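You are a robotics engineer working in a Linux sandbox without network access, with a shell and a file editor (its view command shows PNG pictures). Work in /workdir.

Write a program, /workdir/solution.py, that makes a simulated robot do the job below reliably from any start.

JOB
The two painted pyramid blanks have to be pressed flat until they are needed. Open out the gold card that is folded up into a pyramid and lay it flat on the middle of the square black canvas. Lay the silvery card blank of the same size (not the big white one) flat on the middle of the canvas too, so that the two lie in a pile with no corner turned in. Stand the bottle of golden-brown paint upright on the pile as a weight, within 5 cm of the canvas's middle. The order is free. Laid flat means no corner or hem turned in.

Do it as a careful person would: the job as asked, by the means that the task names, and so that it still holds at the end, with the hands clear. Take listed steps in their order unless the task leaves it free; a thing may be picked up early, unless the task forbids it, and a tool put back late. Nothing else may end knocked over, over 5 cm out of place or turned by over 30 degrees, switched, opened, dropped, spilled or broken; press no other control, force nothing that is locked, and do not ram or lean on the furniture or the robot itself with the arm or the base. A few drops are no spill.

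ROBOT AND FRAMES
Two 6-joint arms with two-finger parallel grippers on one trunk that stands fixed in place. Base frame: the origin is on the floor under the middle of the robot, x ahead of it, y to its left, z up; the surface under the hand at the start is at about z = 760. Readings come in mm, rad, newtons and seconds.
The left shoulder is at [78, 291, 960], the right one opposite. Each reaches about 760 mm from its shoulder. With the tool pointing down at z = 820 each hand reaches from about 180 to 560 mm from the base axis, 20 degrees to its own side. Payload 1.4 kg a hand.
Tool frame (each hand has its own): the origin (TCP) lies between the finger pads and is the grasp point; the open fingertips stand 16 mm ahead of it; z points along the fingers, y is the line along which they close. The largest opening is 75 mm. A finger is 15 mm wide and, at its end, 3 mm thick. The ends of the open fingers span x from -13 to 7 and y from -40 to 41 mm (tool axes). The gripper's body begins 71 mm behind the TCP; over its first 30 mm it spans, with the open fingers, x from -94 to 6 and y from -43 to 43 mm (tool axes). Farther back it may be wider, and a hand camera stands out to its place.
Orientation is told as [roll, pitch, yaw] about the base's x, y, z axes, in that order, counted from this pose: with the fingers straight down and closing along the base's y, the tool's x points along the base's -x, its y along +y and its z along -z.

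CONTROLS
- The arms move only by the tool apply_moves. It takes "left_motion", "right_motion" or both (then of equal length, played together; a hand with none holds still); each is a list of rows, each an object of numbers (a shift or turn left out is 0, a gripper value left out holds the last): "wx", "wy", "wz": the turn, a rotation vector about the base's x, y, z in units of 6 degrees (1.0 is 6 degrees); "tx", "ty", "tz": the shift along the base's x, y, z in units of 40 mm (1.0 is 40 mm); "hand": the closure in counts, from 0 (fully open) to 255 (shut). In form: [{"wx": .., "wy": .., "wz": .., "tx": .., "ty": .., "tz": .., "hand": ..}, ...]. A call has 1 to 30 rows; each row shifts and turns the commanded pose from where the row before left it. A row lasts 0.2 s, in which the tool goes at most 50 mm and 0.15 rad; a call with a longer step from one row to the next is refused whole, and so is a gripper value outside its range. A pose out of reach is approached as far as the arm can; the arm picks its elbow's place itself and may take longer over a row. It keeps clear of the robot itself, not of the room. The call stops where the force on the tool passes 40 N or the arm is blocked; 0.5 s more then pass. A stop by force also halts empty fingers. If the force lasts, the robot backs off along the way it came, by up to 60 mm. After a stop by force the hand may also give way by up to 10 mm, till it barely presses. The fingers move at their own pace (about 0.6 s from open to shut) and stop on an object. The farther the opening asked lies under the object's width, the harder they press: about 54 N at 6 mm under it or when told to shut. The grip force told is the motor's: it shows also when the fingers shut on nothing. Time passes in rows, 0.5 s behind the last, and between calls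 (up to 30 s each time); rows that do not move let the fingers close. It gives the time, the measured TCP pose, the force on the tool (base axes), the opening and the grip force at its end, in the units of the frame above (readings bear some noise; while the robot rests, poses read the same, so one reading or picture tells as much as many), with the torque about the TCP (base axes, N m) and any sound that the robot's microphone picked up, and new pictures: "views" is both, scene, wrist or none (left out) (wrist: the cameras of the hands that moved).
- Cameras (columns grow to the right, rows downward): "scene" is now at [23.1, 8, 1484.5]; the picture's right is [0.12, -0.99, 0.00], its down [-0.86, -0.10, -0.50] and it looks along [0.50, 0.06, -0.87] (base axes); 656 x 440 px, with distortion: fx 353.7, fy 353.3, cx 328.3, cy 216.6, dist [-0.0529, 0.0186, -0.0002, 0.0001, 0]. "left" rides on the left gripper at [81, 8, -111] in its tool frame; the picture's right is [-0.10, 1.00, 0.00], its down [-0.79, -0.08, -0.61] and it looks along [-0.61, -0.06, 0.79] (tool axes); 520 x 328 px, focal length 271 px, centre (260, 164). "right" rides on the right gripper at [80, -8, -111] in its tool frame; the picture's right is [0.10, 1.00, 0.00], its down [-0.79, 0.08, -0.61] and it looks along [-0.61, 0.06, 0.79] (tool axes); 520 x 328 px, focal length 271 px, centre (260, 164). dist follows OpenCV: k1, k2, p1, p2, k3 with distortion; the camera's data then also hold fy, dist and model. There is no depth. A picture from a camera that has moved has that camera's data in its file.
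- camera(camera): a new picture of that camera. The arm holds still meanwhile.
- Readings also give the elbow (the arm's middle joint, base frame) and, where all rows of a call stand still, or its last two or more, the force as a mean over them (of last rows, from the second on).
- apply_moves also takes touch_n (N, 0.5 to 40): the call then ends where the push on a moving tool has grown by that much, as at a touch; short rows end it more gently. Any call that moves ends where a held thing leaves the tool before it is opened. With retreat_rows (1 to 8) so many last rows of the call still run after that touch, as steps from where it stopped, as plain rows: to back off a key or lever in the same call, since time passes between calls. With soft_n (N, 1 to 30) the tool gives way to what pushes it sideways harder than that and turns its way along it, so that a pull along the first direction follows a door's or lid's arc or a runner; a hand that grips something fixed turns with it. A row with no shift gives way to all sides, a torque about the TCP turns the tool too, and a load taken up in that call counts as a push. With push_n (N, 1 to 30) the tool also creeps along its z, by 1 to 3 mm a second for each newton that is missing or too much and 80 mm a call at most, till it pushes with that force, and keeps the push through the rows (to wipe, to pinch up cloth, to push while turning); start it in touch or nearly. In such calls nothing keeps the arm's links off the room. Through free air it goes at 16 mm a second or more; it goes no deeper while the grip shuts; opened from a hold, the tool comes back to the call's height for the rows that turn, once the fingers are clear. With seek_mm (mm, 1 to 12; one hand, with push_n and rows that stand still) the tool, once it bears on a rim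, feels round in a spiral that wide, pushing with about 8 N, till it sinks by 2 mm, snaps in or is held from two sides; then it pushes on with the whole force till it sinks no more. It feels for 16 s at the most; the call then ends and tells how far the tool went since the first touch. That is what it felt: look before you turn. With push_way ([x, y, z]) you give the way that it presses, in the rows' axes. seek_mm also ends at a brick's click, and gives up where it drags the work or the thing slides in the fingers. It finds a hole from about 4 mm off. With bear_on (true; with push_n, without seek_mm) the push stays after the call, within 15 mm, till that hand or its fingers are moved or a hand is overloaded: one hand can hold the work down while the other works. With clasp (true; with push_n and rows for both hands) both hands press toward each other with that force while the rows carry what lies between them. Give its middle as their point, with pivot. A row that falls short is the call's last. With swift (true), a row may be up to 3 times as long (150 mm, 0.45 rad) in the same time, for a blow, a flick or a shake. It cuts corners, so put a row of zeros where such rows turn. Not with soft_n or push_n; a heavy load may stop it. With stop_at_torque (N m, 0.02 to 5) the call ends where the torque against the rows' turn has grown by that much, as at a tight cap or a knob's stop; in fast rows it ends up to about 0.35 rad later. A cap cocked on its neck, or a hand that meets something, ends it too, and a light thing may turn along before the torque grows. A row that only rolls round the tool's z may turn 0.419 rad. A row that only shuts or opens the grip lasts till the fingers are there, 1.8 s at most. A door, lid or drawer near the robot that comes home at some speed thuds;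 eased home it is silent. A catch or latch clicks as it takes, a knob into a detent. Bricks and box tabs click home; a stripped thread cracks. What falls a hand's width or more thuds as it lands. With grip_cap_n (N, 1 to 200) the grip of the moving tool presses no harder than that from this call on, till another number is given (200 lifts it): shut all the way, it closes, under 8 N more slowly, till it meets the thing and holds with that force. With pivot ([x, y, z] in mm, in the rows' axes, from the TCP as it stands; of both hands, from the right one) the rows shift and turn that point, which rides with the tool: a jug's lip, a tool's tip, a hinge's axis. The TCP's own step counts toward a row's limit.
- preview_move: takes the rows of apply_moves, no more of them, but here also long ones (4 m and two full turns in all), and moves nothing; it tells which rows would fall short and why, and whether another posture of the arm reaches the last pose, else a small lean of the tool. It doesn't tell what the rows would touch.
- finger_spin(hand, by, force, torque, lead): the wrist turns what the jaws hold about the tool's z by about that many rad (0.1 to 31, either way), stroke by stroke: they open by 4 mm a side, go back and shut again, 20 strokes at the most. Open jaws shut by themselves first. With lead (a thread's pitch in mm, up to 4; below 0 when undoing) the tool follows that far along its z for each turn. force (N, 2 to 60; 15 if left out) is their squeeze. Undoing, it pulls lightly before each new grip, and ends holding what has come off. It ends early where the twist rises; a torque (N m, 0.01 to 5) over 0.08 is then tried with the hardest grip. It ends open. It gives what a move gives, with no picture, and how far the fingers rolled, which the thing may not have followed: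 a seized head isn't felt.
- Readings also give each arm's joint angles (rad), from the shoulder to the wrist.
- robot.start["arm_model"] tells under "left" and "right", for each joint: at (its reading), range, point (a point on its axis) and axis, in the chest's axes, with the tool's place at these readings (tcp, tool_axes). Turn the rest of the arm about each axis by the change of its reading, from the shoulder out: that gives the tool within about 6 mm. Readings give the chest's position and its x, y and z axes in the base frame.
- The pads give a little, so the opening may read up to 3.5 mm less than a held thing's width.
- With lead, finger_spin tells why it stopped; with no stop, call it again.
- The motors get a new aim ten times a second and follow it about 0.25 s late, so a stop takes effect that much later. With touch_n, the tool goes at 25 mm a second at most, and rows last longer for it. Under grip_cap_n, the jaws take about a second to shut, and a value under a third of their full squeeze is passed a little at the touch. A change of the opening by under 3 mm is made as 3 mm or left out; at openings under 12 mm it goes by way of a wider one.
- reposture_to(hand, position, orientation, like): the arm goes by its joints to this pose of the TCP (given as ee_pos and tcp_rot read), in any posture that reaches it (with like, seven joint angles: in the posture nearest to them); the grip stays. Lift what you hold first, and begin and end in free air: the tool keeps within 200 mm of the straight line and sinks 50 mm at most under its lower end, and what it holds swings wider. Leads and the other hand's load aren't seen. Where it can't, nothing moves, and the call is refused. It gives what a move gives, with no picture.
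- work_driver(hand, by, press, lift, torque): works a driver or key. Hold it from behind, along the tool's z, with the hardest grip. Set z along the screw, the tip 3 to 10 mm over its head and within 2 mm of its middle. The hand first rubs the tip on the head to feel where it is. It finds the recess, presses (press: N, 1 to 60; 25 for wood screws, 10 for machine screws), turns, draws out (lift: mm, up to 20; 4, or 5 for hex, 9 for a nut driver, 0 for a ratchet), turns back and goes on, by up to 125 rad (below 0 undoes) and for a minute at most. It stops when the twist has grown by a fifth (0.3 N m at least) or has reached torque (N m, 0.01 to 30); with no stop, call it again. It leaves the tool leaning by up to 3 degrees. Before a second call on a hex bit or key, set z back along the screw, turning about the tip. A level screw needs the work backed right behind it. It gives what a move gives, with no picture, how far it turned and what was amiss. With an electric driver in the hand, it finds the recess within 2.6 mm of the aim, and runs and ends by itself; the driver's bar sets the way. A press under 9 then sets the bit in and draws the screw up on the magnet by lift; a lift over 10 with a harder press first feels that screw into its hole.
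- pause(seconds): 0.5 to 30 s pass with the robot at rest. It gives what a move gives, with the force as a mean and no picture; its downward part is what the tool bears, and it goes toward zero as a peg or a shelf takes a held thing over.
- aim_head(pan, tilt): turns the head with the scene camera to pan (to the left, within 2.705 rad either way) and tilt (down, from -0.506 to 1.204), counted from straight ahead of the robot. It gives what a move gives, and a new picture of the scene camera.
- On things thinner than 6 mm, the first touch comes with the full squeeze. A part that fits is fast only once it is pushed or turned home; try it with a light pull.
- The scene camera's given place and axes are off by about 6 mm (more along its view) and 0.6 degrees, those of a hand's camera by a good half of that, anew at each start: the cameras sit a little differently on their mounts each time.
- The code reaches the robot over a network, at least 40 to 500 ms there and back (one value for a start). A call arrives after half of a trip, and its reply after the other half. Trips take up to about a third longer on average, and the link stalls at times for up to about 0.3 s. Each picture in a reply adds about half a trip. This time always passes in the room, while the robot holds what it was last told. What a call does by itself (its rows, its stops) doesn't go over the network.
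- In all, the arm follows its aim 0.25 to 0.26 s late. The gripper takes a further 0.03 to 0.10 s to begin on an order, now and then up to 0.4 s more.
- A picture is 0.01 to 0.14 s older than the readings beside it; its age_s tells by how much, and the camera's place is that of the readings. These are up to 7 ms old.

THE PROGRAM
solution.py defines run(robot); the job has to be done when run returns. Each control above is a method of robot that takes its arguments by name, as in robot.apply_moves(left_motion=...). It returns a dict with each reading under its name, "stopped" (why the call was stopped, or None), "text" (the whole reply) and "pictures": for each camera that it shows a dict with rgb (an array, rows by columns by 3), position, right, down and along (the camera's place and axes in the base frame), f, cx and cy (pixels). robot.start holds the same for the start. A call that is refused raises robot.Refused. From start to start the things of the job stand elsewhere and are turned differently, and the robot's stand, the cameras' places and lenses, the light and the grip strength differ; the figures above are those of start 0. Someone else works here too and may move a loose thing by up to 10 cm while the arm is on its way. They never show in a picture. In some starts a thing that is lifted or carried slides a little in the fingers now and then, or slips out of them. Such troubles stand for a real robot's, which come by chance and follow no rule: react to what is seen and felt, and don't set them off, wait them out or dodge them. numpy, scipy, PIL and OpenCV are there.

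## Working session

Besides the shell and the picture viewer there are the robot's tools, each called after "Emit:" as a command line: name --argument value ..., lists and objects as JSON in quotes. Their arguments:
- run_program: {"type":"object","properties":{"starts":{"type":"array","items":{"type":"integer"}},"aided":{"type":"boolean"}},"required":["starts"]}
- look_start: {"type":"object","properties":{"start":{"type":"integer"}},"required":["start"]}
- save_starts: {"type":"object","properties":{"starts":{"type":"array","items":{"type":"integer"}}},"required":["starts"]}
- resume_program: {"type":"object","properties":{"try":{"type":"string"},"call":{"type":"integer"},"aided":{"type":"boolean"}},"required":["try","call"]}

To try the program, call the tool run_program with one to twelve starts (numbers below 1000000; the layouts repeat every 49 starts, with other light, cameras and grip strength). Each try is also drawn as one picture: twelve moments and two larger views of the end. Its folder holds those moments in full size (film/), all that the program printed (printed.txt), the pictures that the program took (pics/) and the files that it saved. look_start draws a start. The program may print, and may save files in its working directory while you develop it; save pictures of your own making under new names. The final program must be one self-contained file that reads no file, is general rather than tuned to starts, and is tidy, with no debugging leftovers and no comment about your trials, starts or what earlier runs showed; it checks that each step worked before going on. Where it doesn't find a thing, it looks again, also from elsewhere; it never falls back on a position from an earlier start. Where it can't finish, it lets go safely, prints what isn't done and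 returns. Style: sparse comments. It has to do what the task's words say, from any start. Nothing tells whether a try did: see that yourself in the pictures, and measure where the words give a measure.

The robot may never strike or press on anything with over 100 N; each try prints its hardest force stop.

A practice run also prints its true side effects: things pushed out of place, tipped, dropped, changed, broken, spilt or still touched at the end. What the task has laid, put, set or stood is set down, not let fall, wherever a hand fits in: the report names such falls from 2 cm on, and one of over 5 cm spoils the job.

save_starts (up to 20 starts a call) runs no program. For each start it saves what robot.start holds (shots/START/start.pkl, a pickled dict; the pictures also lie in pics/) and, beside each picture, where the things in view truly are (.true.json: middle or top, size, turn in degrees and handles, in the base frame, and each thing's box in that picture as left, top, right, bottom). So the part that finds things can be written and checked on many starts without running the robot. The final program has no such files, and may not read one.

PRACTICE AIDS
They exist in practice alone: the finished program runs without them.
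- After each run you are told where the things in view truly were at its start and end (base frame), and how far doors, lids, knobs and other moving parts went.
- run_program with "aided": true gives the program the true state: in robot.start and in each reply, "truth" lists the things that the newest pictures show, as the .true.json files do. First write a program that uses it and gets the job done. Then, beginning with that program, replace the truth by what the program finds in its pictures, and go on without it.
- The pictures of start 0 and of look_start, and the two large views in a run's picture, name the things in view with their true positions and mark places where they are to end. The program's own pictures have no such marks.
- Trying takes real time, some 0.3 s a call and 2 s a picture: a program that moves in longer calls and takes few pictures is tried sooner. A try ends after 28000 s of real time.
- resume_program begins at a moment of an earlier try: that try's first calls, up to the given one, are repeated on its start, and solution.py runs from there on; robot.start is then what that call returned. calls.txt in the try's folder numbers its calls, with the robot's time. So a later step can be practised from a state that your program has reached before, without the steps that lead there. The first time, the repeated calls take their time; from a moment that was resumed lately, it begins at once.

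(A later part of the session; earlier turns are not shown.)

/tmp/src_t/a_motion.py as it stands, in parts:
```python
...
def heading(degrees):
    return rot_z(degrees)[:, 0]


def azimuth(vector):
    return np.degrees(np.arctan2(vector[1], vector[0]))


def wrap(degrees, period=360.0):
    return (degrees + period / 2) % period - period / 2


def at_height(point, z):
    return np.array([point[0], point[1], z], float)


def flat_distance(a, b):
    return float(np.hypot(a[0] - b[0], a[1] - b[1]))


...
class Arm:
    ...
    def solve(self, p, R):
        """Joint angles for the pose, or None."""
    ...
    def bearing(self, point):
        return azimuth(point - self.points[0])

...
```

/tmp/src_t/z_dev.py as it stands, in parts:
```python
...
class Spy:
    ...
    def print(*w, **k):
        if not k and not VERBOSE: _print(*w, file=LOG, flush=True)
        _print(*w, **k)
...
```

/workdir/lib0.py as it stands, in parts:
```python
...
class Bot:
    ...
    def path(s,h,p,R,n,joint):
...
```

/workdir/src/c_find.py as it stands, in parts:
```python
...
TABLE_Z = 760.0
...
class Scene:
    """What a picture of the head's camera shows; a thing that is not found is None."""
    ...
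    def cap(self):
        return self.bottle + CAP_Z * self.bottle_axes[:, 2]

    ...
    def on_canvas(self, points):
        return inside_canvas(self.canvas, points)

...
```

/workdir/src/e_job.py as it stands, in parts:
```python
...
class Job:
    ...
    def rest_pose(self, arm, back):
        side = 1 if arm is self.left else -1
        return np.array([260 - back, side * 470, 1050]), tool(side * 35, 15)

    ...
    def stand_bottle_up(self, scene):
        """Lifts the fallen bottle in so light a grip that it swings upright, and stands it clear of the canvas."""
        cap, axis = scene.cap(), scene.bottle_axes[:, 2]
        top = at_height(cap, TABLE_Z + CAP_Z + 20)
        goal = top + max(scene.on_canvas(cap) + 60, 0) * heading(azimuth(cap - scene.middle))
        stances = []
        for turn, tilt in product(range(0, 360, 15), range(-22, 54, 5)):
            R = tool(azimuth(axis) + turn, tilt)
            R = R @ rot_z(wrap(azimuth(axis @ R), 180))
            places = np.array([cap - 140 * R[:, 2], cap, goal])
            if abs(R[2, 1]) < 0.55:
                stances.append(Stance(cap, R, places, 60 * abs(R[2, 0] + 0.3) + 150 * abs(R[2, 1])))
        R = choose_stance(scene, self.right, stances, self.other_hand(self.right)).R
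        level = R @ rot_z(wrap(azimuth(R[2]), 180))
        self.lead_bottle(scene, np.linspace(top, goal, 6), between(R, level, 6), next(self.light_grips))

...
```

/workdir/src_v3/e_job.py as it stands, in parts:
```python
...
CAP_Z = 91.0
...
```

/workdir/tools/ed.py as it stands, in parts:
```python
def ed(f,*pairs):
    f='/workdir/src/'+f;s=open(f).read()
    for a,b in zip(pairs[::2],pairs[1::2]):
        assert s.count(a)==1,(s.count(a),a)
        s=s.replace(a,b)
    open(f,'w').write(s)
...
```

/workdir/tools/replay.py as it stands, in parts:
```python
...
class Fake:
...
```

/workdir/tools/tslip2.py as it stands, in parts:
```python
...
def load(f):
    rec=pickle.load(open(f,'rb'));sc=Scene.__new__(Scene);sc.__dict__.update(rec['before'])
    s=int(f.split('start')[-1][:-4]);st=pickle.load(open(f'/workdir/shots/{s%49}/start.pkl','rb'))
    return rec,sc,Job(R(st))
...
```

```bash
cd /workdir && cat src/c_find.py
```

```text
from b_view import *

TABLE_Z = 760.0
CANVAS_Z = 776.0
CANVAS_HALF = 135.0
CARD_HALF = 108.0
APEX_OFFSET = 16.0
CREASE = CARD_HALF * np.sqrt(2)
PYRAMID_HEIGHT, OPEN_HEIGHT, FLAT_HEIGHT = 88.0, 62.0, 20.0
BOTTLE_RADIUS = 32.0
BOTTLE = ((32, 0, 32, 50), (32, 50, 29, 62), (29, 62, 19, 73), (18.5, 80, 18.5, 99))
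CAP_Z = 91.0
STAND_FRONT, STAND_TOP = 170.0, 870.0
STAND = grid((0, STAND_FRONT), (-390, 390), [STAND_TOP])[[0, 1, 3, 2]]
TABLE_AREA = grid(np.arange(200, 900, 6.0), np.arange(-520, 520, 6.0))
MATCH = []  #dev


def spokes(poses, degrees, radius, z):
    """Points round each pose's (x, y) at the given angles."""
    turn = np.radians(degrees)
    x, y = poses[:, :1] + radius * np.cos(turn), poses[:, 1:2] + radius * np.sin(turn)
    return np.stack(np.broadcast_arrays(x, y, z), -1)


def blank_shape(poses, base):
    """A blank's three faces; a pose is x, y, the way to its notch and the height of its apex."""
    height = np.clip(poses[:, 3:], 0, PYRAMID_HEIGHT)
    radius = np.sqrt(CREASE ** 2 - height ** 2)
    spread = 2 * np.degrees(np.arcsin(CARD_HALF / radius))
    corners = spokes(poses, poses[:, 2:3] + 180 + spread * [-1.5, -0.5, 0.5, 1.5], radius, base)
    apex = np.c_[poses[:, :2], base + height][:, None].repeat(3, 1)
    return np.stack([apex, corners[:, :3], corners[:, 1:]], 2)


def blank_outline(pose):
    faces = blank_shape(pose[None], 0.0)[0, ..., :2]
    return np.r_[faces[0, :2], faces[:, 2]]


def on_blank(pose, points):
    """How far inside a blank's outline the points lie; negative outside."""
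    outline = np.float32(blank_outline(pose))
    depths = [cv2.pointPolygonTest(outline, point, True) for point in points[..., :2].reshape(-1, 2).tolist()]
    return np.reshape(depths, points.shape[:-1])


def canvas_shape(poses):
    rim = poses[:, 2:3] + [45, 135, 225, 315]
    return np.stack([spokes(poses, rim, CANVAS_HALF * np.sqrt(2), z) for z in (TABLE_Z, CANVAS_Z)], 1)


def inside_canvas(canvas, points):
    """How far inside the canvas's rim the points lie; negative outside."""
    return CANVAS_HALF - abs((points[..., :2] - canvas[:2]) @ rot_z(canvas[2])[:2, :2]).max(-1)


def resting_level(canvas, poses):
    """The height of blanks' feet on the table, on the canvas or part way up."""
    return np.interp(inside_canvas(canvas, poses), (-60, 40), (TABLE_Z, CANVAS_Z)) + 3


def resting_blanks(canvas, poses):
    return blank_shape(poses, resting_level(canvas, poses)[:, None])


def bottle_shape(feet, axes, eye):
    """Outlines of the bottle's round parts (radius and height of foot and top) as the eye sees them."""
    way, origin = ((feet - eye)[:, None] @ axes)[:, 0], np.zeros((len(feet), 2))
    away, distance = np.degrees(np.arctan2(way[:, 1:2], way[:, :1])), np.hypot(way[:, :1], way[:, 1:2])
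    faces, shares = [], np.linspace(-1, 1, 8)
    for wide, low, narrow, high in BOTTLE:
        slope = (-(way[:, 2:] + low) * (wide - narrow) / (high - low) - wide) / distance
        edge = np.degrees(np.arccos(np.clip(slope, -0.7, 0.7)))
        far, near = away + edge * shares, away + 180 - (180 - edge) * shares
        top = spokes(origin, np.where(way[:, 2:] + high < 0, far, near), narrow, high)
        foot = spokes(origin, np.where(way[:, 2:] + low < 0, near, far), wide, low)
        faces.append(np.concatenate([top, foot[:, ::-1]], 1))
    return np.stack(faces, 1) @ axes.swapaxes(1, 2)[:, None] + feet[:, None, None]


def bottle_frames(poses, base):
    """The middle of a resting bottle's foot, and its axes; a pose is x, y and its lean about x and y."""
    axes = rot(np.radians(np.c_[poses[:, 2:], np.zeros(len(poses))]))
    rims = np.reshape(BOTTLE, (-1, 2))
    drop = np.c_[np.linalg.norm(axes[:, :2, 2], axis=1), -axes[:, 2, 2]] @ rims.T
    return np.c_[poses[:, :2], base + drop.max(1)], axes


def sides(faces):
    """Sides of convex pixel polygons, with their outward normals and lengths."""
    along = np.roll(faces, -1, 2) - faces
    length = np.linalg.norm(along, axis=-1, keepdims=True) + 1e-6
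    normal = along[..., ::-1] * np.float32([1, -1]) / length
    return along, normal * np.sign((normal * faces * length).sum((2, 3), keepdims=True)), length


def covered(pixels, faces):
    normal = sides(faces)[1]
    offset = (normal * faces).sum(-1).reshape(len(faces), -1, 1)
    depth = normal.reshape(len(faces), -1, 2) @ pixels.swapaxes(1, 2) - offset
    return (depth.reshape(*faces.shape[:3], -1) < 0).all(2).any(1)


def outline_match(view, image, faces, gap, hidden=None):
    """How clearly some layer of the image is lighter inside the shapes' outlines than outside, from -1 to 1."""
    faces = np.float32(view.project(faces))
    along, normal, length = (part[:, :, :, None] for part in sides(faces))
    count = max(2, int((16 if gap > 2 else 32) / faces.shape[2]))
    points = faces[:, :, :, None] + along * np.float32(np.arange(count) + 0.5)[:, None] / count
    inner, outer = ((points + way * gap * normal).reshape(len(faces), -1, 2) for way in (-1, 1))
    weight = length.repeat(count, 3).reshape(len(faces), -1) * ~covered(outer, faces)
    whole = weight.sum(1)
    weight = weight * (abs(outer / view.centre - 1).max(-1) < 0.98)
    if hidden is not None:
        weight = weight * (1 - np.maximum(sample(hidden, outer), sample(hidden, inner)))
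    step = np.tanh(np.atleast_3d(sample(image, inner) - sample(image, outer)).max(-1))
    return ((step * weight).sum(1) + 0.3 * (whole - weight.sum(1))) / whole


def best_fit(match, poses, jitter, least=-np.inf, gaps=(6, 5, 4, 3, 2.5, 2, 1.5, 1.5)):
    """Refines the most promising poses; gives the best, or None if it matches too little."""
    random = np.random.default_rng(0)
    for i, gap in enumerate(gaps):
        scores = np.concatenate([match(part, gap) for part in np.array_split(poses, len(poses) // 1000 + 1)])
        order = np.argsort(-scores)
        kept = poses[order[:max(10, 200 >> i)]]
        trials = kept.repeat(1000 // len(kept), 0)
        poses = np.r_[kept, trials + random.normal(size=trials.shape) * jitter * 0.68 ** i]
    MATCH.append(scores.max())  #dev
    return kept[0] if scores.max() > least else None


def scatter(view, likely, z, near, reach, count, *ranges):
    """Random poses whose middles show where the picture is likely, within reach of near if that is given."""
    spots = TABLE_AREA if near is None else near[:2] + grid(*[np.arange(-reach, reach, 4.0)] * 2)
    good = sample(np.float32(likely), view.project(np.c_[spots, np.full(len(spots), z)])) > 0.5
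    spots = spots[good] if good.any() else spots
    random = np.random.default_rng(1)
    return np.column_stack([spots[random.integers(len(spots), size=count)]]
                           + [random.uniform(low, high, count) for low, high in ranges])


def find_canvas(view, last=None):
    """The canvas's x, y and turn, or None."""
    red, green = view.channel(RED), view.channel(GREEN)
    black = -np.clip(np.maximum((red - 80) / 30, (red - green - 15) / 20), 0, 2.5)
    hidden = np.maximum(view.mask(STAND), (green > 110) & (green > 0.8 * red))

    def match(poses, gap):
        moved = 0 if last is None else np.linalg.norm(poses[:, :2] - last[:2], axis=1)
        return outline_match(view, black, canvas_shape(poses), gap, hidden) - np.minimum(moved / 1500, 0.05)

    poses = scatter(view, cv2.dilate(black, np.ones((91, 91))) > -0.5, CANVAS_Z, None, 0, 30000, (0, 90))
    return best_fit(match, np.r_[poses, around(last, (8, 8, 3))], (6, 6, 3), 0.42)


def around(pose, spread, count=3000):
    """Random poses near one that is known, if any is."""
    if pose is None:
        return np.empty((0, len(spread)))
    return np.random.default_rng(5).normal(pose, spread, (count, len(spread)))


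def goldness(view, canvas):
    """How much yellower than the canvas's grey the picture is; 0 where it is red or glares."""
    red, green, blue = (view.channel(weights, 1.0) for weights in (RED, GREEN, BLUE))
    grey = view.mask(canvas_shape(canvas[None])) * (red < 90)
    cast = ((grey * green).sum() + 1) / ((grey * blue).sum() + 1)
    yellow = np.log((green + 10) / (cast * blue + 10)) / 0.07
    return np.maximum(np.min([yellow, (green - 0.6 * red) / 18, (254 - blue) / 10], 0), 0)


def find_gold(view, canvas, hidden, last=None):
    """The gold blank's pose, or None."""
    gold = goldness(view, canvas)
    tinge = np.minimum(view.channel(GREEN - BLUE, 1.0), np.maximum(view.channel(GREEN - 0.6 * RED, 1.0), 0)) / 18
    image = (gold + tinge) / 2 + np.clip((view.channel(GREEN) - 110) / 120, 0, 0.4)

    def match(poses, gap):
        faces = resting_blanks(canvas, poses)
        paleness = shortfall(sample(gold, view.project(faces.mean(2))).max(1), 1)
        closed_again = last is not None and last[3] < OPEN_HEIGHT and poses[:, 3] > OPEN_HEIGHT
        return outline_match(view, image, faces, gap, hidden) - 0.3 * paleness - 0.15 * closed_again

    likely = cv2.dilate(cv2.blur(gold, (5, 5)), np.ones((13, 13))) > 1
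    poses = scatter(view, likely, TABLE_Z + 50, None, 0, 30000, (0, 360), (0, 100))
    pose = best_fit(match, np.r_[poses, around(last, (20, 20, 8, 25))], (6, 6, 4, 6), 0.4)
    return pose if pose is None else np.r_[pose[:3], np.clip(pose[3], 0, PYRAMID_HEIGHT)]


def seam_darkness(view, pose, az, base):
    """How much darker than both its sides the pyramid's ridge towards az is."""
    shares = np.linspace(0.5, 0.9, 12)[:, None, None]
    ridge = at_height(pose, base + pose[3]) + shares * (125 * heading(az) - pose[3] * UP)
    light = sample(view.channel(GREEN), view.project(ridge + np.linspace(-21, 21, 15)[:, None] * heading(az + 90)))
    return np.median(np.minimum(light[:, :4].max(1), light[:, -4:].max(1)) - light[:, 4:-4].min(1))


def find_silver(view, canvas, hidden, gold, last=None):
    """The silver blank's pose, or None; where its notch is covered, it is taken to point as it last did."""
    light, hidden = view.channel(GREEN) / 50, np.maximum(hidden, view.mask(resting_blanks(canvas, gold[None])))

    def match(poses, gap):
        score = outline_match(view, light, resting_blanks(canvas, poses), gap, hidden)
        if last is not None:
            score += np.interp(np.linalg.norm(poses[:, :2] - last[:2], axis=1), (15, 200), (0.1, 0.04))
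            score -= np.interp(abs(wrap(poses[:, 2] - last[2])), (30, 70), (0, 0.06))
        return score

    poses = scatter(view, view.channel(GREEN - 0.6 * RED) > 0, CANVAS_Z, gold, 170, 35000, (0, 360), (0, 0))
    poses = np.r_[poses, around(last, (15, 15, 6, 0)), around(last, (60, 60, 25, 0), 6000)]
    return best_fit(match, poses, (6, 6, 3, 0), 0.45)


def bottleness(view):
    """The bottle is darker than the cards and dishes, and less red than the table."""
    red, green = view.channel(RED), view.channel(GREEN)
    return np.dstack([-red / 50, np.minimum((green + 8) / (red + 8), 0.75) / 0.3])


def bottle_match(view, base):
    """A measure of how well poses fit the bottle with a black cap and golden-brown paint."""
    image, colours = bottleness(view), cv2.GaussianBlur(view.rgb, (0, 0), 1.2)

    def match(poses, gap):
        feet, axes = bottle_frames(poses, base)
        cap, paint = (sample(colours, view.project(feet + z * axes[..., 2] + up * UP)) for z, up in ((92, 6), (48, 0)))
        flaws = np.clip(cap[:, 0] / view.black - 1, 0, 1) + np.clip(4 * paint[:, 2] / (paint[:, 1] + 5) - 2.8, 0, 1)
        return outline_match(view, image, bottle_shape(feet, axes, view.origin), gap) - flaws / 2

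    return match


def find_bottle(view, base, near=None):
    """The upright bottle's pose, or None."""
    poses = scatter(view, view.channel(RED) < view.black + 20, base + 92, near, 40, 15000, (0, 0), (0, 0))
    return best_fit(bottle_match(view, base), poses, (4, 4, 0, 0), 0.55, (4, 3, 2.5, 2, 1.5, 1.5))


def find_fallen_bottle(view, near):
    """The pose of the bottle where it lies on the table, level or with its cap down, or None."""
    red, green, blue = map(view.channel, (RED, GREEN, BLUE))
    brown = (green > 0.45 * red) & (green < 0.9 * red) & (blue < 0.75 * green)
    x, y, way, lean = scatter(view, brown, TABLE_Z + 33, near, 420, 40000, (0, 2 * np.pi), (86, 108)).T
    poses = np.c_[x - 35 * np.sin(way), y + 35 * np.cos(way), lean * np.cos(way), lean * np.sin(way)]
    match = bottle_match(view, TABLE_Z)

    def lying(poses, gap):
        return match(poses, gap) - np.maximum(abs(np.hypot(*poses[:, 2:].T) - 98) - 8, 0) / 50

    return best_fit(lying, poses, (5, 5, 5, 5), 0.58, (4, 4, 3, 3, 2.5, 2, 1.5, 1.5))


def moved(faces, pivot, moves):
    """The faces under each move: a shift, and a turn in degrees about the pivot."""
    turned = (faces - pivot).reshape(-1, 3) @ rot(np.radians(moves[:, 3:])).swapaxes(1, 2)
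    return (turned + pivot + moves[:, None, :3]).reshape(-1, *faces.shape)


def cards_shift(view, faces, pivot, fingers):
    """How far a point of the cards shows from where it is expected in a hand's picture, or None."""
    image, hidden, spread = view.channel(GREEN) / 50, view.mask(fingers), np.array([20, 20, 10, 3, 3, 4])

    def match(moves, gap):
        score = outline_match(view, image, moved(faces, pivot, moves), gap, hidden)
        return score - 0.05 * ((moves / spread) ** 2).mean(1)

    move = best_fit(match, around(0, spread, 15000), (6, 6, 5, 2, 2, 2), 0.33, (14, 11, 8, 6, 5, 4, 3, 2.5, 2))
    return None if move is None else move[:3]


def cap_shift(view, cap, axes, doubt):
    """How far the bottle's cap shows from where it is expected in a hand's picture, or None."""
    black, paint = -np.log(view.channel(RED) + 15) / 0.7, bottleness(view)
    faces = bottle_shape(cap[None] - CAP_Z * axes[:, 2], axes[None], view.origin)[0]
    upright = axes[2, 2] > 0.5
    spread, share = np.array([doubt, doubt, doubt if upright else 2.5, 3, 3, 3]), upright / 2

    def match(moves, gap):
        bottle = moved(faces, cap, moves)
        by_cap, by_all = outline_match(view, black, bottle[:, -1:], gap), outline_match(view, paint, bottle, gap)
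        return share * by_cap + (1 - share) * by_all - 0.02 * ((moves / spread) ** 2).mean(1)

    move = best_fit(match, around(0, spread, 6000), (4, 4, 4, 2, 2, 2), 0.39 + share / 8, (10, 7, 5, 4, 3, 2, 1.5, 1.5))
    return None if move is None else move[:3]


class Scene:
    """What a picture of the head's camera shows; a thing that is not found is None."""

    def __init__(self, picture, last=None, refuted=None):
        self.view = view = View(picture)
        self.canvas = find_canvas(view, last and last.canvas)
        self.gold = self.silver = self.bottle = None
        if self.canvas is None:
            return
        self.middle = at_height(self.canvas, CANVAS_Z)
        self.place_bottle(refuted)
        hidden = view.mask(STAND, *self.bottle_faces, margin=2)
        self.gold = find_gold(view, self.canvas, hidden, last and last.gold)
        if self.gold is None:
            return
        self.base = resting_level(self.canvas, self.gold)
        self.silver = find_silver(view, self.canvas, hidden, self.gold, last and last.silver)
        if self.silver is None:
            return
        if self.gold[3] > PYRAMID_HEIGHT - 14:
            self.gold[2] = self.seam(last)
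        self.twist = self.gold[2] - self.silver[2]

    def place_bottle(self, refuted):
        """Finds the bottle's foot and axes; it lies on its side if it only seems to stand at the refuted place."""
        view, base, self.bottle_faces = self.view, TABLE_Z, []
        pose = find_bottle(view, base)
        self.fallen = pose is None or (refuted is not None and flat_distance(pose, refuted) < 12)
        if self.fallen:
            pose = find_fallen_bottle(view, self.middle)
        elif self.surface(pose) > TABLE_Z:
            base, pose = CANVAS_Z + 2, find_bottle(view, CANVAS_Z + 2, pose)
        if pose is not None:
            feet, axes = bottle_frames(pose[None], base)
            self.bottle, self.bottle_axes, self.bottle_faces = feet[0], axes[0], bottle_shape(feet, axes, view.origin)

    def cap(self):
        return self.bottle + CAP_Z * self.bottle_axes[:, 2]

    def seam(self, last):
        """The way to the open ridge of the closed pyramid, whose outline does not tell it."""
        ridges = self.gold[2] + np.array([0, 120, 240])
        if last is not None:
            rode_along = flat_distance(self.gold, last.gold) > 60 and flat_distance(self.gold, self.silver) < 200
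            expected = self.silver[2] + last.twist if rode_along else last.gold[2]
            return ridges[abs(wrap(ridges - expected)).argmin()]
        darkness = [seam_darkness(self.view, self.gold, az, self.base) for az in ridges]
        facing = azimuth(self.view.origin[:2] - self.gold[:2])
        return ridges[np.argmax(darkness - abs(wrap(ridges - facing)) / 8)]

    def miss(self, blank):
        """The way from a blank's middle, which lies between its apex and its centre of area, to the canvas's."""
        return at_height(self.middle - at_height(blank, 0) + APEX_OFFSET * heading(blank[2]), 0)

    def pile(self):
        return resting_blanks(self.canvas, np.array([self.gold, self.silver])).reshape(6, 3, 3)

    def missing(self):
        things = {"canvas": self.canvas, "gold card": self.gold, "silver card": self.silver, "bottle": self.bottle}
        return [name for name, pose in things.items() if pose is None]

    def on_canvas(self, points):
        return inside_canvas(self.canvas, points)

    def surface(self, point):
        return CANVAS_Z if self.on_canvas(point) > 0 else TABLE_Z

    def on_silver(self, x, y):
        """A point of the silver blank, with x towards its notch."""
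        point = at_height(self.silver, 0) + rot_z(self.silver[2]) @ [x, y, 0]
        return at_height(point, self.surface(point) + 1)

    def on_gold(self, az, radius):
        """A point of the gold blank; az counts from its notch."""
        height = self.gold[3] * max(1 - radius / CARD_HALF, 0)
        return at_height(self.gold, self.base + height) + radius * heading(self.gold[2] + az)

    @cached_property
    def free_map(self):
        view = self.view
        busy = np.zeros(view.rgb.shape[:2], np.uint8)
        for weights in (GREEN, RED / 2):
            busy |= cv2.morphologyEx(view.channel(weights, 1.0), cv2.MORPH_GRADIENT, np.ones((3, 3))) > 22
        busy = busy * (1 - view.mask(canvas_shape(self.canvas[None]), self.bottle_faces, self.pile(), margin=5))
        spots = grid(np.arange(0, 1100, 5.0), np.arange(-800, 800, 5.0), [TABLE_Z]).reshape(220, 320, 3)
        taken = (sample(busy, view.project(spots)) > 0.5) & (spots[..., 0] > 250)
        return 5 * cv2.distanceTransform(np.uint8(~taken), cv2.DIST_L2, 5)

    def free_space(self, points):
        """Distance over the table to the nearest thing that is no part of the job."""
        return sample(self.free_map, (points[..., 1::-1] + [800, 0]) / 5)
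```

```bash
cd /workdir && cat /tmp/t2.py; cat runs/084_start305/log.txt | head -40; ls runs/084_start305; python /tmp/cmp.py 2>/dev/null | grep -v -e 060_start342 -e 063_start244 -e 034_start108 | tail -40; ps aux | grep tset | head
```

```text
from replay import *
import time
D=pickle.load(open('view/fallen.pkl','rb')); seen=set()
for run,p,T in D:
    if run[4:] in seen: continue
    seen.add(run[4:])
    s=Scene(dict(p,rgb=cv2.imdecode(p['rgb'],1)))
    if not s.fallen: s=Scene(dict(p,rgb=cv2.imdecode(p['rgb'],1)),None,s.bottle)
    j=Job(Fake(int(run.split('start')[1])))
    for a in (j.left,j.right): a.q=a.solve(*j.rest_pose(a,0))
    def lead(scene,caps,tools,sq):
        R,F=tools[0],tools[-1]; print(run,'reach',round(flat_distance(caps[0],j.right.points[0])),'rel',round(wrap(azimuth(s.bottle_axes[:,2])-j.right.bearing(caps[0]))),'tilt',round(np.degrees(np.arccos(-R[2,2]))),'R2',R[2].round(2).tolist(),'F2',F[2].round(2).tolist(),'across',round(s.bottle_axes[:,2]@R[:,1],2),j.right.solve(caps[-1],F) is not None,'%.1fs'%(time.time()-t))
    j.lead_bottle=lead; t=time.time()
    try: j.stand_bottle_up(s)
    except Trouble as e: print(run,e,time.time()-t)
[3] LOOK can [ 466. -100.   40.] sil [58, 417, 30, 0] gold [118, 392, 193, 88] bot [214, -38, 792] [0.8  0.19 0.64 0.5  0.64]
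    TRUE can [ 474 -112] sil [ 65 413] c406 az 30 top 7 open 1.0 gold [ 83 446] c450 az -137 top 91 open 0.73 w [232 424] bot [239 -80] z -2.0 tilt 90
mount [-0.3  1.9  0.3]
bottle tilt 48 miss [-11.  -1.  67.] 0.62
bottle tilt 48 miss [ 1. -3. 86.] 0.59
cap 36.0
touch right tip z 785 lag 16 held 6 now 0.7
Trouble: a pose is out of reach
[19] LOOK can [466. -99.  40.] sil [58, 417, 30, 0] gold [119, 392, 193, 88] bot [221, -31, 793] [0.8  0.15 0.66 0.5  0.74]
    TRUE can [ 474 -112] sil [ 65 413] c406 az 30 top 7 open 1.0 gold [ 83 446] c450 az -137 top 91 open 0.73 w [232 424] bot [246 -73] z -1.0 tilt 91
Trouble: a place is out of reach
[22] LOOK can [466. -99.  40.] sil [58, 417, 30, 0] gold [119, 392, 193, 88] bot [222, -30, 792] [0.79 0.15 0.66 0.5  0.74]
    TRUE can [ 474 -112] sil [ 65 413] c406 az 30 top 7 open 1.0 gold [ 83 446] c450 az -137 top 91 open 0.73 w [232 424] bot [246 -73] z -1.0 tilt 91
Trouble: a place is out of reach
[25] LOOK can [466. -99.  40.] sil [57, 417, 30, 0] gold [118, 392, 193, 88] bot [222, -30, 792] [0.79 0.15 0.66 0.5  0.75]
    TRUE can [ 474 -112] sil [ 65 413] c406 az 30 top 7 open 1.0 gold [ 83 446] c450 az -137 top 91 open 0.73 w [232 424] bot [246 -73] z -1.0 tilt 91
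Trouble: a place is out of reach
[28] LOOK can [466. -99.  40.] sil [58, 417, 30, 0] gold [118, 392, 193, 88] bot [222, -31, 793] [0.79 0.14 0.66 0.5  0.74]
    TRUE can [ 474 -112] sil [ 65 413] c406 az 30 top 7 open 1.0 gold [ 83 446] c450 az -137 top 91 open 0.73 w [232 424] bot [246 -73] z -1.0 tilt 91
Trouble: a place is out of reach
[31] LOOK can [466. -99.  40.] sil [58, 418, 30, 0] gold [118, 392, 193, 88] bot [222, -30, 792] [0.79 0.14 0.66 0.5  0.74]
    TRUE can [ 474 -112] sil [ 65 413] c406 az 30 top 7 open 1.0 gold [ 83 446] c450 az -137 top 91 open 0.73 w [232 424] bot [246 -73] z -1.0 tilt 91
Trouble: a place is out of reach
[34] LOOK can [466. -99.  40.] sil [58, 417, 30, 0] gold [118, 392, 193, 88] bot [221, -31, 792] [0.79 0.15 0.66 0.5  0.74]
    TRUE can [ 474 -112] sil [ 65 413] c406 az 30 top 7 open 1.0 gold [ 83 446] c450 az -137 top 91 open 0.73 w [232 424] bot [246 -73] z -1.0 tilt 91
Trouble: a place is out of reach
[37] LOOK can [ 466. -100.   40.] sil [59, 418, 30, 0] gold [119, 393, 193, 88] bot [222, -30, 793] [0.79 0.14 0.66 0.5  0.74]
    TRUE can [ 474 -112] sil [ 65 413] c406 az 30 top 7 open 1.0 gold [ 83 446] c450 az -137 top 91 open 0.73 w [232 424] bot [246 -73] z -1.0 tilt 91
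Trouble: a place is out of reach
[40] LOOK can [466. -99.  40.] sil [58, 418, 30, 0] gold [118, 392, 193, 88] bot [222, -30, 792] [0.79 0.15 0.66 0.5  0.74]
    TRUE can [ 474 -112] sil [ 65 413] c406 az 30 top 7 open 1.0 gold [ 83 446] c450 az -137 top 91 open 0.73 w [232 424] bot [246 -73] z -1.0 tilt 91
Not done: the gold card is not on the canvas's middle; the silver card is not on the canvas's middle; the gold card does not lie flat; the bottle does not stand on the canvas's middle; the bottle is not upright
calls.txt
film
film.png
log.txt
pics
printed.txt
rec.pkl
solution.py
1230 1230
old survey 827 p50 [3.5 0.5 1.5 2.8 0.6] p95 [  9.3   2.5   4.8 999.  999. ] bad gold 1 bad h 11 bad sil 93
old other 62 p50 [6.9 1.9 2.2 3.7 1.6] p95 [13.1  3.4  3.2  9.   2.9] bad gold 0 bad h 0 bad sil 0
new survey 827 p50 [3.1 0.5 1.7 2.5 0.5] p95 [  8.5   2.2   5.5 999.  999. ] bad gold 1 bad h 10 bad sil 62
new other 62 p50 [6.5 1.7 2.2 3.4 1.6] p95 [12.1  3.2  3.2  8.3  2.7] bad gold 0 bad h 0 bad sil 0
69 024_start80 old [19.  0.  5.  3.  1.] new [ 17. 120.   5.   3.   1.] [0.78, 0.79] h 78
1021 061_start391 old [ 21.   1. -50.  13.   1.] new [ 17.   1. -50.  15.   1.] [0.72, 0.75] h 50
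1022 061_start391 old [ 13.   1. -50.   5.   1.] new [  8.   1. -50.   4.   1.] [0.72, 0.76] h 50
1024 061_start391 old [  7.   0. -23.   1.   0.] new [  7.   1. -23.   2.   0.] [0.74, 0.64] h 23
agent    15081  0.0  0.0   4320  2648 ?        S    00:19   0:00 grep tset
```

```bash
cd /workdir && cat tools/tset.py /tmp/cmp.py; grep -A1 LOOK runs/024_start80/log.txt | head -20
```

```text
"""python tools/tset.py SRC OUT STEP PART : gold and silver finders on view/set.pkl; canvas and bottle fits are cached."""
import sys, os, pickle, time
os.environ['OMP_NUM_THREADS']=os.environ['OPENBLAS_NUM_THREADS']='1'
sys.path[:0]=['/workdir/'+sys.argv[1]]
import cv2; cv2.setNumThreads(1)
from c_find import *
import c_find
exec(open('/workdir/tools/tfind.py').read().split('from c_find import *')[1].split('def draw')[0])
S=pickle.load(open('/workdir/view/set.pkl','rb')); step,part=int(sys.argv[3]),int(sys.argv[4])
runs=sorted({s[0] for s in S}); keep=set(runs[part::step]); S=[(i,)+s for i,s in enumerate(S) if s[0] in keep]
fc,fb=c_find.find_canvas,c_find.find_bottle
os.makedirs('/workdir/view/cache',exist_ok=True)
out=[];prev=None
for i,run,tag,p,T in S:
    p=dict(p,rgb=cv2.imdecode(p['rgb'],1))
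    if run!=prev: last=None
    prev=run; ts=tsilver(T)
    if last and (abs(wrap(ts[2]-last.silver[2]))>15 or flat_distance(ts,last.silver)>150):
        turn=ts[2]-last.silver[2]; last.silver[2]+=turn
        if hasattr(last,'twist'): last.silver[:2]=ts[:2]+(18,-12)
        else: last.gold[2]+=turn
    f=f'/workdir/view/cache/{i}.pkl'; C=pickle.load(open(f,'rb')) if os.path.exists(f) else {}
    def cached(fn,name):
        def g(v,*a):
            k=(name,)+tuple(x for x in a if np.isscalar(x))
            if k not in C: C[k]=fn(v,*a)
            return C[k]
        return g
    c_find.find_canvas,c_find.find_bottle=cached(fc,'c'),cached(fb,'b')
    MATCH.clear(); s=Scene(p,last); pickle.dump(C,open(f,'wb'))
    if not s.missing() and tag=='survey': last=s
    out.append((i,run,tag,s.canvas,None if s.gold is None else s.gold.copy(),None if s.silver is None else s.silver.copy(),tcanvas(T),tgold(T),ts,MATCH[-2:],T['top silver blank']['top_z']))
    pickle.dump(out,open(sys.argv[2],'wb'))
import pickle,numpy as np,sys
sys.path.insert(0,'/workdir/src')
from a_motion import wrap
np.set_printoptions(suppress=True,precision=1,linewidth=200)
L=lambda n:{r[0]:r for p in (0,1) for r in pickle.load(open(f'/tmp/{n}{p}.pkl','rb'))}
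O,N=L('old'),L('new'); print(len(O),len(N))
def err(r):
    i,run,tag,c,g,s,tc,tg,ts,m,top=r
    if c is None: return [999]*5
    off=c[:2]-tc[:2]
    eg=[999,999,999] if g is None else [np.linalg.norm(g[:2]-off-tg[:2]),abs(wrap(g[2]-tg[2])),g[3]-tg[3]]
    es=[999,999] if s is None else [np.linalg.norm(s[:2]-off-ts[:2]),abs(wrap(s[2]-ts[2]))]
    return eg+es
K=[k for k in O if k in N and O[k][10]<800]
for name,D in (('old',O),('new',N)):
    E=np.array([err(D[k]) for k in K]); sv=np.array([D[k][2]=='survey' for k in K])
    for lab,m in (('survey',sv),('other',~sv)):
        e=E[m]; print(name,lab,len(e),'p50',np.percentile(abs(e),50,0),'p95',np.percentile(abs(e),95,0),'bad gold',((e[:,0]>30)|(e[:,1]>25)).sum(),'bad h',(abs(e[:,2])>20).sum(),'bad sil',((e[:,3]>30)|(e[:,4]>25)).sum())
for k in K:
    a,b=np.array(err(O[k])),np.array(err(N[k]))
    bad=lambda e:(e[0]>30 or e[1]>25 or e[3]>30 or e[4]>25 or abs(e[2])>22)
    if N[k][2]=='survey' and bad(b): print(k,N[k][1],'old',a.round(),'new',b.round(),np.round(N[k][9],2).tolist(),'h',round(N[k][7][3]))
[3] LOOK can [272.  67.  78.] sil [366, 15, 346, 0] gold [400, 24, 178, 88] bot [139, -258, 760] [0.44 0.71 0.74 0.79]
    TRUE can [276  74] sil [368   8] az -15 top 7 open 1.0 gold [405  18] az 178 top 91 open 0.73 bot [ 134 -265] z 0.0 tilt 0
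--
[19] LOOK can [273.  66.  78.] sil [365, 15, 346, 0] gold [398, 24, 178, 88] bot [188, -348, 760] [0.44 0.71 0.79 0.79]
    TRUE can [276  74] sil [368   8] az -15 top 7 open 1.0 gold [405  18] az 178 top 91 open 0.73 bot [ 185 -356] z 0.0 tilt 0
--
[59] LOOK can [0. 0. 0.] sil None gold [404, 165, 197, 85] bot None [0.28 0.65 0.36]
    TRUE can [268  74] sil [10 16] az 72 top 44 open 1.0 gold [149 100] az -162 top 92 open 0.78 bot [ 193 -356] z 0.0 tilt 0
[64] LOOK can [277.  42.  80.] sil [12, 15, 72, 0] gold [126, 105, 204, 83] bot [186, -325, 760] [0.38 0.67 0.79 0.62 0.77]
    TRUE can [280  50] sil [10 13] az 73 top 21 open 1.0 gold [144 111] az -156 top 91 open 0.82 bot [ 181 -332] z 0.0 tilt 0
--
[77] LOOK can [276.  43.  80.] sil [15, 15, 71, 0] gold [127, 107, 210, 33] bot [186, -325, 760] [0.38 0.61 0.78 0.54 0.78]
    TRUE can [280  50] sil [14 14] az 71 top 21 open 1.0 gold [139 111] az -151 top 40 open 1.0 bot [ 181 -332] z 0.0 tilt 0
--
[96] LOOK can [0. 0. 0.] sil None gold [359, 104, 202, 23] bot [462, -282, 760] [0.15 0.74 0.78]
    TRUE can [279  50] sil [-34 -11] az 72 top 20 open 1.0 gold [79 57] az -158 top 42 open 1.0 bot [ 182 -332] z 0.0 tilt 0
[99] LOOK can [0. 0. 0.] sil None gold [359, 103, 202, 22] bot [461, -283, 760] [0.17 0.75 0.77]
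    TRUE can [279  50] sil [-34 -11] az 72 top 20 open 1.0 gold [79 57] az -158 top 42 open 1.0 bot [ 182 -332] z 0.0 tilt 0
[102] LOOK can [0. 0. 0.] sil None gold [359, 106, 202, 21] bot [462, -282, 760] [0.13 0.73 0.78]
    TRUE can [279  50] sil [-34 -11] az 72 top 20 open 1.0 gold [79 57] az -158 top 42 open 1.0 bot [ 182 -332] z 0.0 tilt 0
```

```bash
cd /workdir && cat tools/replay.py | head -60; cat > /tmp/t3.py <<'EOF'
from replay import *
import time
R=pickle.load(open('runs/084_start305/rec.pkl','rb'))
print(type(R), len(R)); print([ (r[0] if isinstance(r,tuple) else r.keys()) for r in R][:20])
EOF
PYTHONPATH=$PYTHONPATH:tools python /tmp/t3.py
```

```text
"""Helpers to replay a run's scene pictures offline."""
import sys, json, glob, pickle, cv2, numpy as np
sys.path.insert(0, '/workdir/src'); sys.path.insert(0, '/workdir/tools')
np.set_printoptions(suppress=True, linewidth=200, precision=1)
from e_job import *
import e_job, c_find, d_plan
def pic(path):
    p = json.load(open(path[:-4] + '.json')); p['rgb'] = cv2.imread(path)[..., ::-1].copy(); return p
def start(n):
    return pickle.load(open(f'/workdir/shots/{n % 49}/start.pkl', 'rb'))
class Fake:
    class Refused(Exception): pass
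    def __init__(s, n): s.start = start(n)
def draw(scene, scale=3, box=None):
    v = scene.view; im = cv2.resize(np.uint8(v.rgb[..., ::-1]), None, fx=scale, fy=scale, interpolation=cv2.INTER_CUBIC)
    def poly(faces, col):
        for f in faces: cv2.polylines(im, [np.int32((v.project(f) + 0.5) * scale)], True, col, 1)
    if scene.canvas is not None: poly(canvas_shape(scene.canvas[None])[0], (0, 255, 0))
    if scene.silver is not None: poly(blank_shape(scene.silver[None], scene.base)[0], (255, 128, 0))
    if scene.gold is not None: poly(blank_shape(scene.gold[None], scene.base)[0], (0, 255, 255))
    if box:
        c = np.int32(v.project(scene.middle + [box[2], 0, 0]) * scale); w, h = box[0] * scale, box[1] * scale
        im = im[max(c[1] - h, 0):c[1] + h, max(c[0] - w, 0):c[0] + w]
    return im
<class 'list'> 12
['survey', 'take_bottle', 'take_bottle', 'take_bottle', 'survey', 'survey', 'survey', 'survey', 'survey', 'survey', 'survey', 'survey']
```

View /workdir/runs/084_start305/film.png

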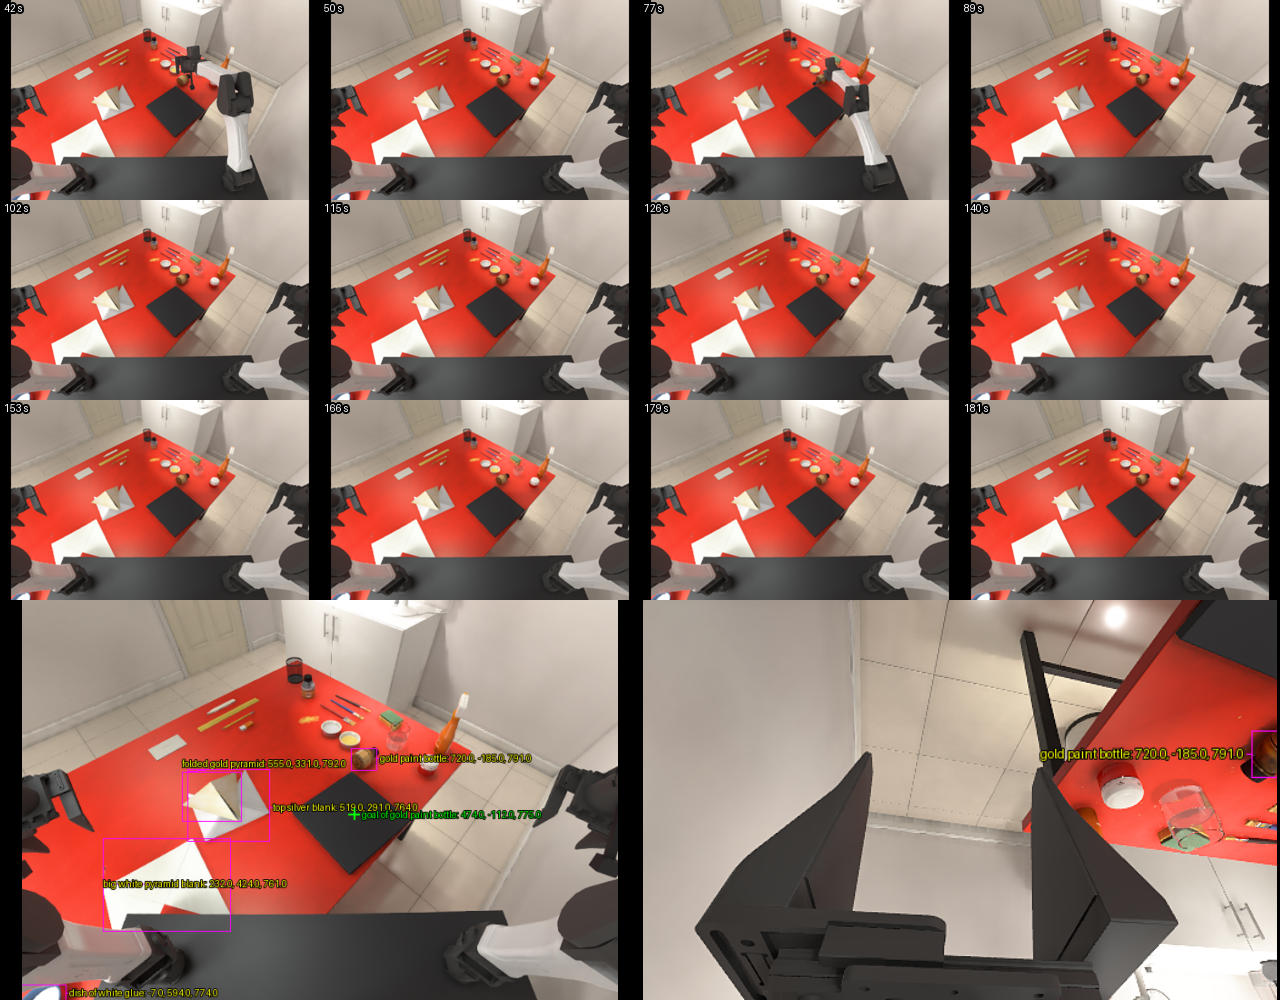

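```bash
cd /workdir && cat > /tmp/ed1.py <<'EOF'
import sys; sys.path.insert(0,'tools')
from ed import *
ed('e_job.py',
'''        top = at_height(cap, TABLE_Z + CAP_Z + 20)
        goal = top + max(scene.on_canvas(cap) + 60, 0) * heading(azimuth(cap - scene.middle))
        stances = []
        for turn, tilt in product(range(0, 360, 15), range(-22, 54, 5)):''',
'''        nearer = np.clip(flat_distance(cap, self.right.points[0]) - 600, 0, 50) * heading(self.right.bearing(cap))
        top = at_height(cap - nearer, TABLE_Z + CAP_Z + 20)
        goal = top + max(scene.on_canvas(top) + 60, 0) * heading(azimuth(top - scene.middle))
        stances = []
        for turn, tilt in product(range(0, 360, 15), range(-22, 64, 5)):''')
EOF
python /tmp/ed1.py; cat > /tmp/t3.py <<'EOF'
from replay import *
import time
R=pickle.load(open('runs/084_start305/rec.pkl','rb'))
for r in (R[0],R[4]):
    p=[x for x in r if isinstance(x,dict) and 'rgb' in x][0]
    s=Scene(dict(p,rgb=cv2.imdecode(p['rgb'],1)))
    j=Job(Fake(305))
    for a in (j.left,j.right): a.q=a.solve(*j.rest_pose(a,0))
    def lead(scene,caps,tools,sq):
        R,F=tools[0],tools[-1]; print(s.cap().round(),caps[[0,-1]].round(),'reach',round(flat_distance(s.cap(),j.right.points[0])),'rel',round(wrap(azimuth(s.bottle_axes[:,2])-j.right.bearing(caps[0]))),'tilt',round(np.degrees(np.arccos(-R[2,2]))),'R2',R[2].round(2).tolist(),'F2',F[2].round(2).tolist(),'across',round(s.bottle_axes[:,2]@R[:,1],2),j.right.solve(caps[-1],F) is not None,'%.1fs'%(time.time()-t))
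    j.lead_bottle=lead; t=time.time()
    try: j.stand_bottle_up(s)
    except Trouble as e: print(e,time.time()-t)
EOF
PYTHONPATH=$PYTHONPATH:tools python /tmp/t3.py; PYTHONPATH=$PYTHONPATH:tools python /tmp/t2.py; python build.py
```

```text
043_start133 reach 426 rel -99 tilt 18 R2 [-0.31, -0.0, -0.95] F2 [-0.31, -0.0, -0.95] across 0.0 True 0.1s
044_start136 reach 529 rel -58 tilt 23 R2 [-0.39, 0.0, -0.92] F2 [-0.39, 0.0, -0.92] across -0.0 True 0.2s
044_start138 reach 401 rel -73 tilt 18 R2 [-0.31, 0.0, -0.95] F2 [-0.31, 0.0, -0.95] across -0.0 True 0.1s
044_start139 reach 506 rel -44 tilt 18 R2 [-0.31, 0.0, -0.95] F2 [-0.31, 0.0, -0.95] across -0.0 True 0.1s
044_start140 reach 422 rel -71 tilt 18 R2 [-0.31, 0.0, -0.95] F2 [-0.31, 0.0, -0.95] across 0.0 True 0.1s
051_start145 reach 365 rel -83 tilt 18 R2 [-0.31, 0.0, -0.95] F2 [-0.31, 0.0, -0.95] across -0.0 True 0.1s
051_start146 reach 600 rel -23 tilt 38 R2 [-0.62, 0.0, -0.79] F2 [-0.62, 0.0, -0.79] across 0.0 True 0.6s
082_start305 reach 629 rel -60 tilt 58 R2 [-0.75, 0.4, -0.53] F2 [-0.85, -0.0, -0.53] across -0.0 True 5.2sTraceback (most recent call last):
  File "/tmp/t3.py", line 5, in <module>
    p=[x for x in r if isinstance(x,dict) and 'rgb' in x][0]
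      ~~~~~~~~~~~~~~~~~~~~~~~~~~~~~~~~~~~~~~~~~~~~~~~~~~~^^^
IndexError: list index out of range
```

```bash
cd /workdir && cat src/z_dev.py
```

```text
import pickle, copy, time
np.set_printoptions(suppress=True, linewidth=200)
REC, TRUTH, LOG = [], {}, open('log.txt', 'w')
def TRACE(*w):
    print(*w, file=LOG, flush=True)
    if VERBOSE: print(*w)
def _truth():
    T, o = TRUTH, ''
    try:
        c = np.array(T['black canvas panel']['centre'][:2]); o += f"can {c} "
        for k, n in (('sil', 'top silver blank'), ('gold', 'folded gold pyramid')):
            t = T[n]; C = np.array(t['own_corners'], float)
            m = least_squares(lambda a: np.linalg.norm(C - a, axis=1) - 152.7, np.r_[C.mean(0)[:2], t['top_z'] + 1]).x
            o += f"{k} {(m[:2] - c).round()} c{np.linalg.norm(np.array(t['centre'][:2]) - c):.0f} az {azimuth(C[0] + C[1] - C[2] - C[3]):.0f} top {t['top_z'] - 760:.0f} open {t['lies_open']} "
        w = T.get('big white pyramid blank'); o += f"w {np.array(w['centre'][:2])} " if w else ''
        b = T['gold paint bottle']; o += f"bot {np.array(b['centre'][:2]) - c} z {b['foot_top_z'][0] - 760} tilt {b['tilt']}"
    except KeyError: pass
    return o.replace('. ', ' ').replace('.]', ']')
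class Spy:
    def __init__(s, robot): s.robot, s.start, s.Refused, s.n = robot, robot.start, robot.Refused, 0
    def __getattr__(s, name):
        def call(**k):
            r = getattr(s.robot, name)(**k); s.n += 1
            LAST.update(r)
            for t in r.get('truth') or []: TRUTH[t['name']] = t
            if r.get('stopped') or 'out of reach' in r['text']: TRACE('  STOP call', s.n, r.get('stopped'), [l[:200] for l in r['text'].split(chr(10)) if 'out of reach' in l])
            if r.get('pictures') and name != 'aim_head':
                import sys
                f = sys._getframe(1); names = []
                while f: names.append(f.f_code.co_name); f = f.f_back
                tag = next(n for n in names if n not in ('play', 'slide', 'shift', 'grip', 'travel', 'look', 'picture'))
                P = {c: {a: (cv2.imencode('.png', v)[1] if a == 'rgb' else v) for a, v in p.items()} for c, p in r['pictures'].items()}
                REC.append((tag, P, copy.deepcopy(TRUTH), {a: v for a, v in LAST.items() if a not in ('pictures', 'truth', 'text')}))
                pickle.dump(REC, open('rec.pkl', 'wb'))
            SPY[0] = s.n
            return r
        return call
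def PEEK(job):
    if not TRUTH: return ''
    job.robot.camera(camera='scene'); b = TRUTH.get('gold paint bottle')
    if not b: return ''
    return f"z {b['foot_top_z'][0] - 760} tilt {b['tilt']} at {np.array(b['centre'][:2]) - TRUTH.get('black canvas panel', {'centre': [0, 0]})['centre'][:2]}"
def GOLD(job):
    if not TRUTH: return ''
    job.robot.camera(camera='scene'); t = TRUTH.get('folded gold pyramid')
    return f"corner z {np.array(t['own_corners'])[:, 2] - 760} top {t['top_z'] - 760} hands {job.height(job.left) - 760:.0f} {job.height(job.right) - 760:.0f} open {job.body.opening(job.left)} {job.body.opening(job.right)}"
SPY, LAST = [0], {}
_look, _run = Job.look, run
def look(self):
    MATCH.clear(); s = _look(self); c = s.canvas if s.canvas is not None else np.zeros(3)
    f = lambda p: None if p is None else np.r_[p[:2] - c[:2], p[2:]].round().astype(int).tolist()
    TRACE(f'[{SPY[0]}] LOOK can', c.round(), 'sil', f(s.silver), 'gold', f(s.gold), 'bot', f(s.bottle), np.round(MATCH, 2))
    if TRUTH: TRACE('    TRUE', _truth())
    return s
Job.look = look
_print = print
def run(robot):
    global print
    def print(*w, **k):
        if not k and not VERBOSE: _print(*w, file=LOG, flush=True)
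        _print(*w, **k)
    for t in robot.start.get('truth') or []: TRUTH[t['name']] = t
    _run(Spy(robot))
VERBOSE = False
CUT = None
```

Emit:
resume_program --try "082_start305" --call 16 --aided true

```text
start 305: the program ran to its end; ended at 251 s after 107 calls; force stops 0; side effects: none; picture: runs/085_start305/film.png
truly, at the start (base frame, mm): folded gold pyramid middle [555.0, 331.0, 792.0], its own corners [[461.0, 250.0, 767.0], [468.0, 243.0, 767.0], [676.0, 298.0, 762.0], [528.0, 454.0, 762.0]], 73% lying open; middle of the canvas top [474.0, -112.0, 775.0], turned 130.0 degrees; top silver blank middle [519.0, 291.0, 764.0], its own corners [[688.0, 265.0, 764.0], [579.0, 451.0, 761.0], [390.0, 339.0, 767.0], [494.0, 153.0, 766.0]], 100% lying open; gold paint bottle middle [672.0, -29.0, 807.0], turned 47.0 degrees; black canvas panel middle [474.0, -112.0, 768.0], turned 130.0 degrees; big white pyramid blank middle [232.0, 424.0, 761.0], its own corners [[23.0, 438.0, 762.0], [160.0, 208.0, 761.0], [403.0, 383.0, 764.0], [249.0, 596.0, 765.0]], 100% lying open; gold paint cap middle [672.0, -29.0, 849.0], turned 47.0 degrees
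truly, at the end (base frame, mm): folded gold pyramid middle [512.0, -63.0, 804.0], its own corners [[418.0, -149.0, 779.0], [442.0, -169.0, 779.0], [638.0, -81.0, 776.0], [474.0, 59.0, 777.0]], 79% lying open; middle of the canvas top [476.0, -113.0, 775.0], turned 129.0 degrees; top silver blank middle [467.0, -118.0, 777.0], its own corners [[635.0, -150.0, 777.0], [532.0, 40.0, 776.0], [340.0, -66.0, 779.0], [437.0, -255.0, 779.0]], 100% lying open; gold paint bottle middle [679.0, -229.0, 807.0], turned 13.0 degrees; big white pyramid blank middle [232.0, 424.0, 761.0], its own corners [[23.0, 438.0, 762.0], [160.0, 208.0, 761.0], [403.0, 383.0, 764.0], [249.0, 596.0, 765.0]], 100% lying open; dish of white glue middle [-7.0, 594.0, 774.0], turned 135.0 degrees
truly, parts that move: dial turns from 0 (shut) to 355 (open) degrees: 0 at the start, 0 to 0 on the way, 0 at the end
Trouble: a place is out of reach
Trouble: a place is out of reach
Trouble: a place is out of reach
Trouble: a place is out of reach
Trouble: a place is out of reach
Trouble: a place is out of reach
Trouble: a place is out of reach
Trouble: a place is out of reach
Not done: the gold card is not on the canvas's middle; the gold card does not lie flat; the bottle does not stand on the canvas's middle
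```

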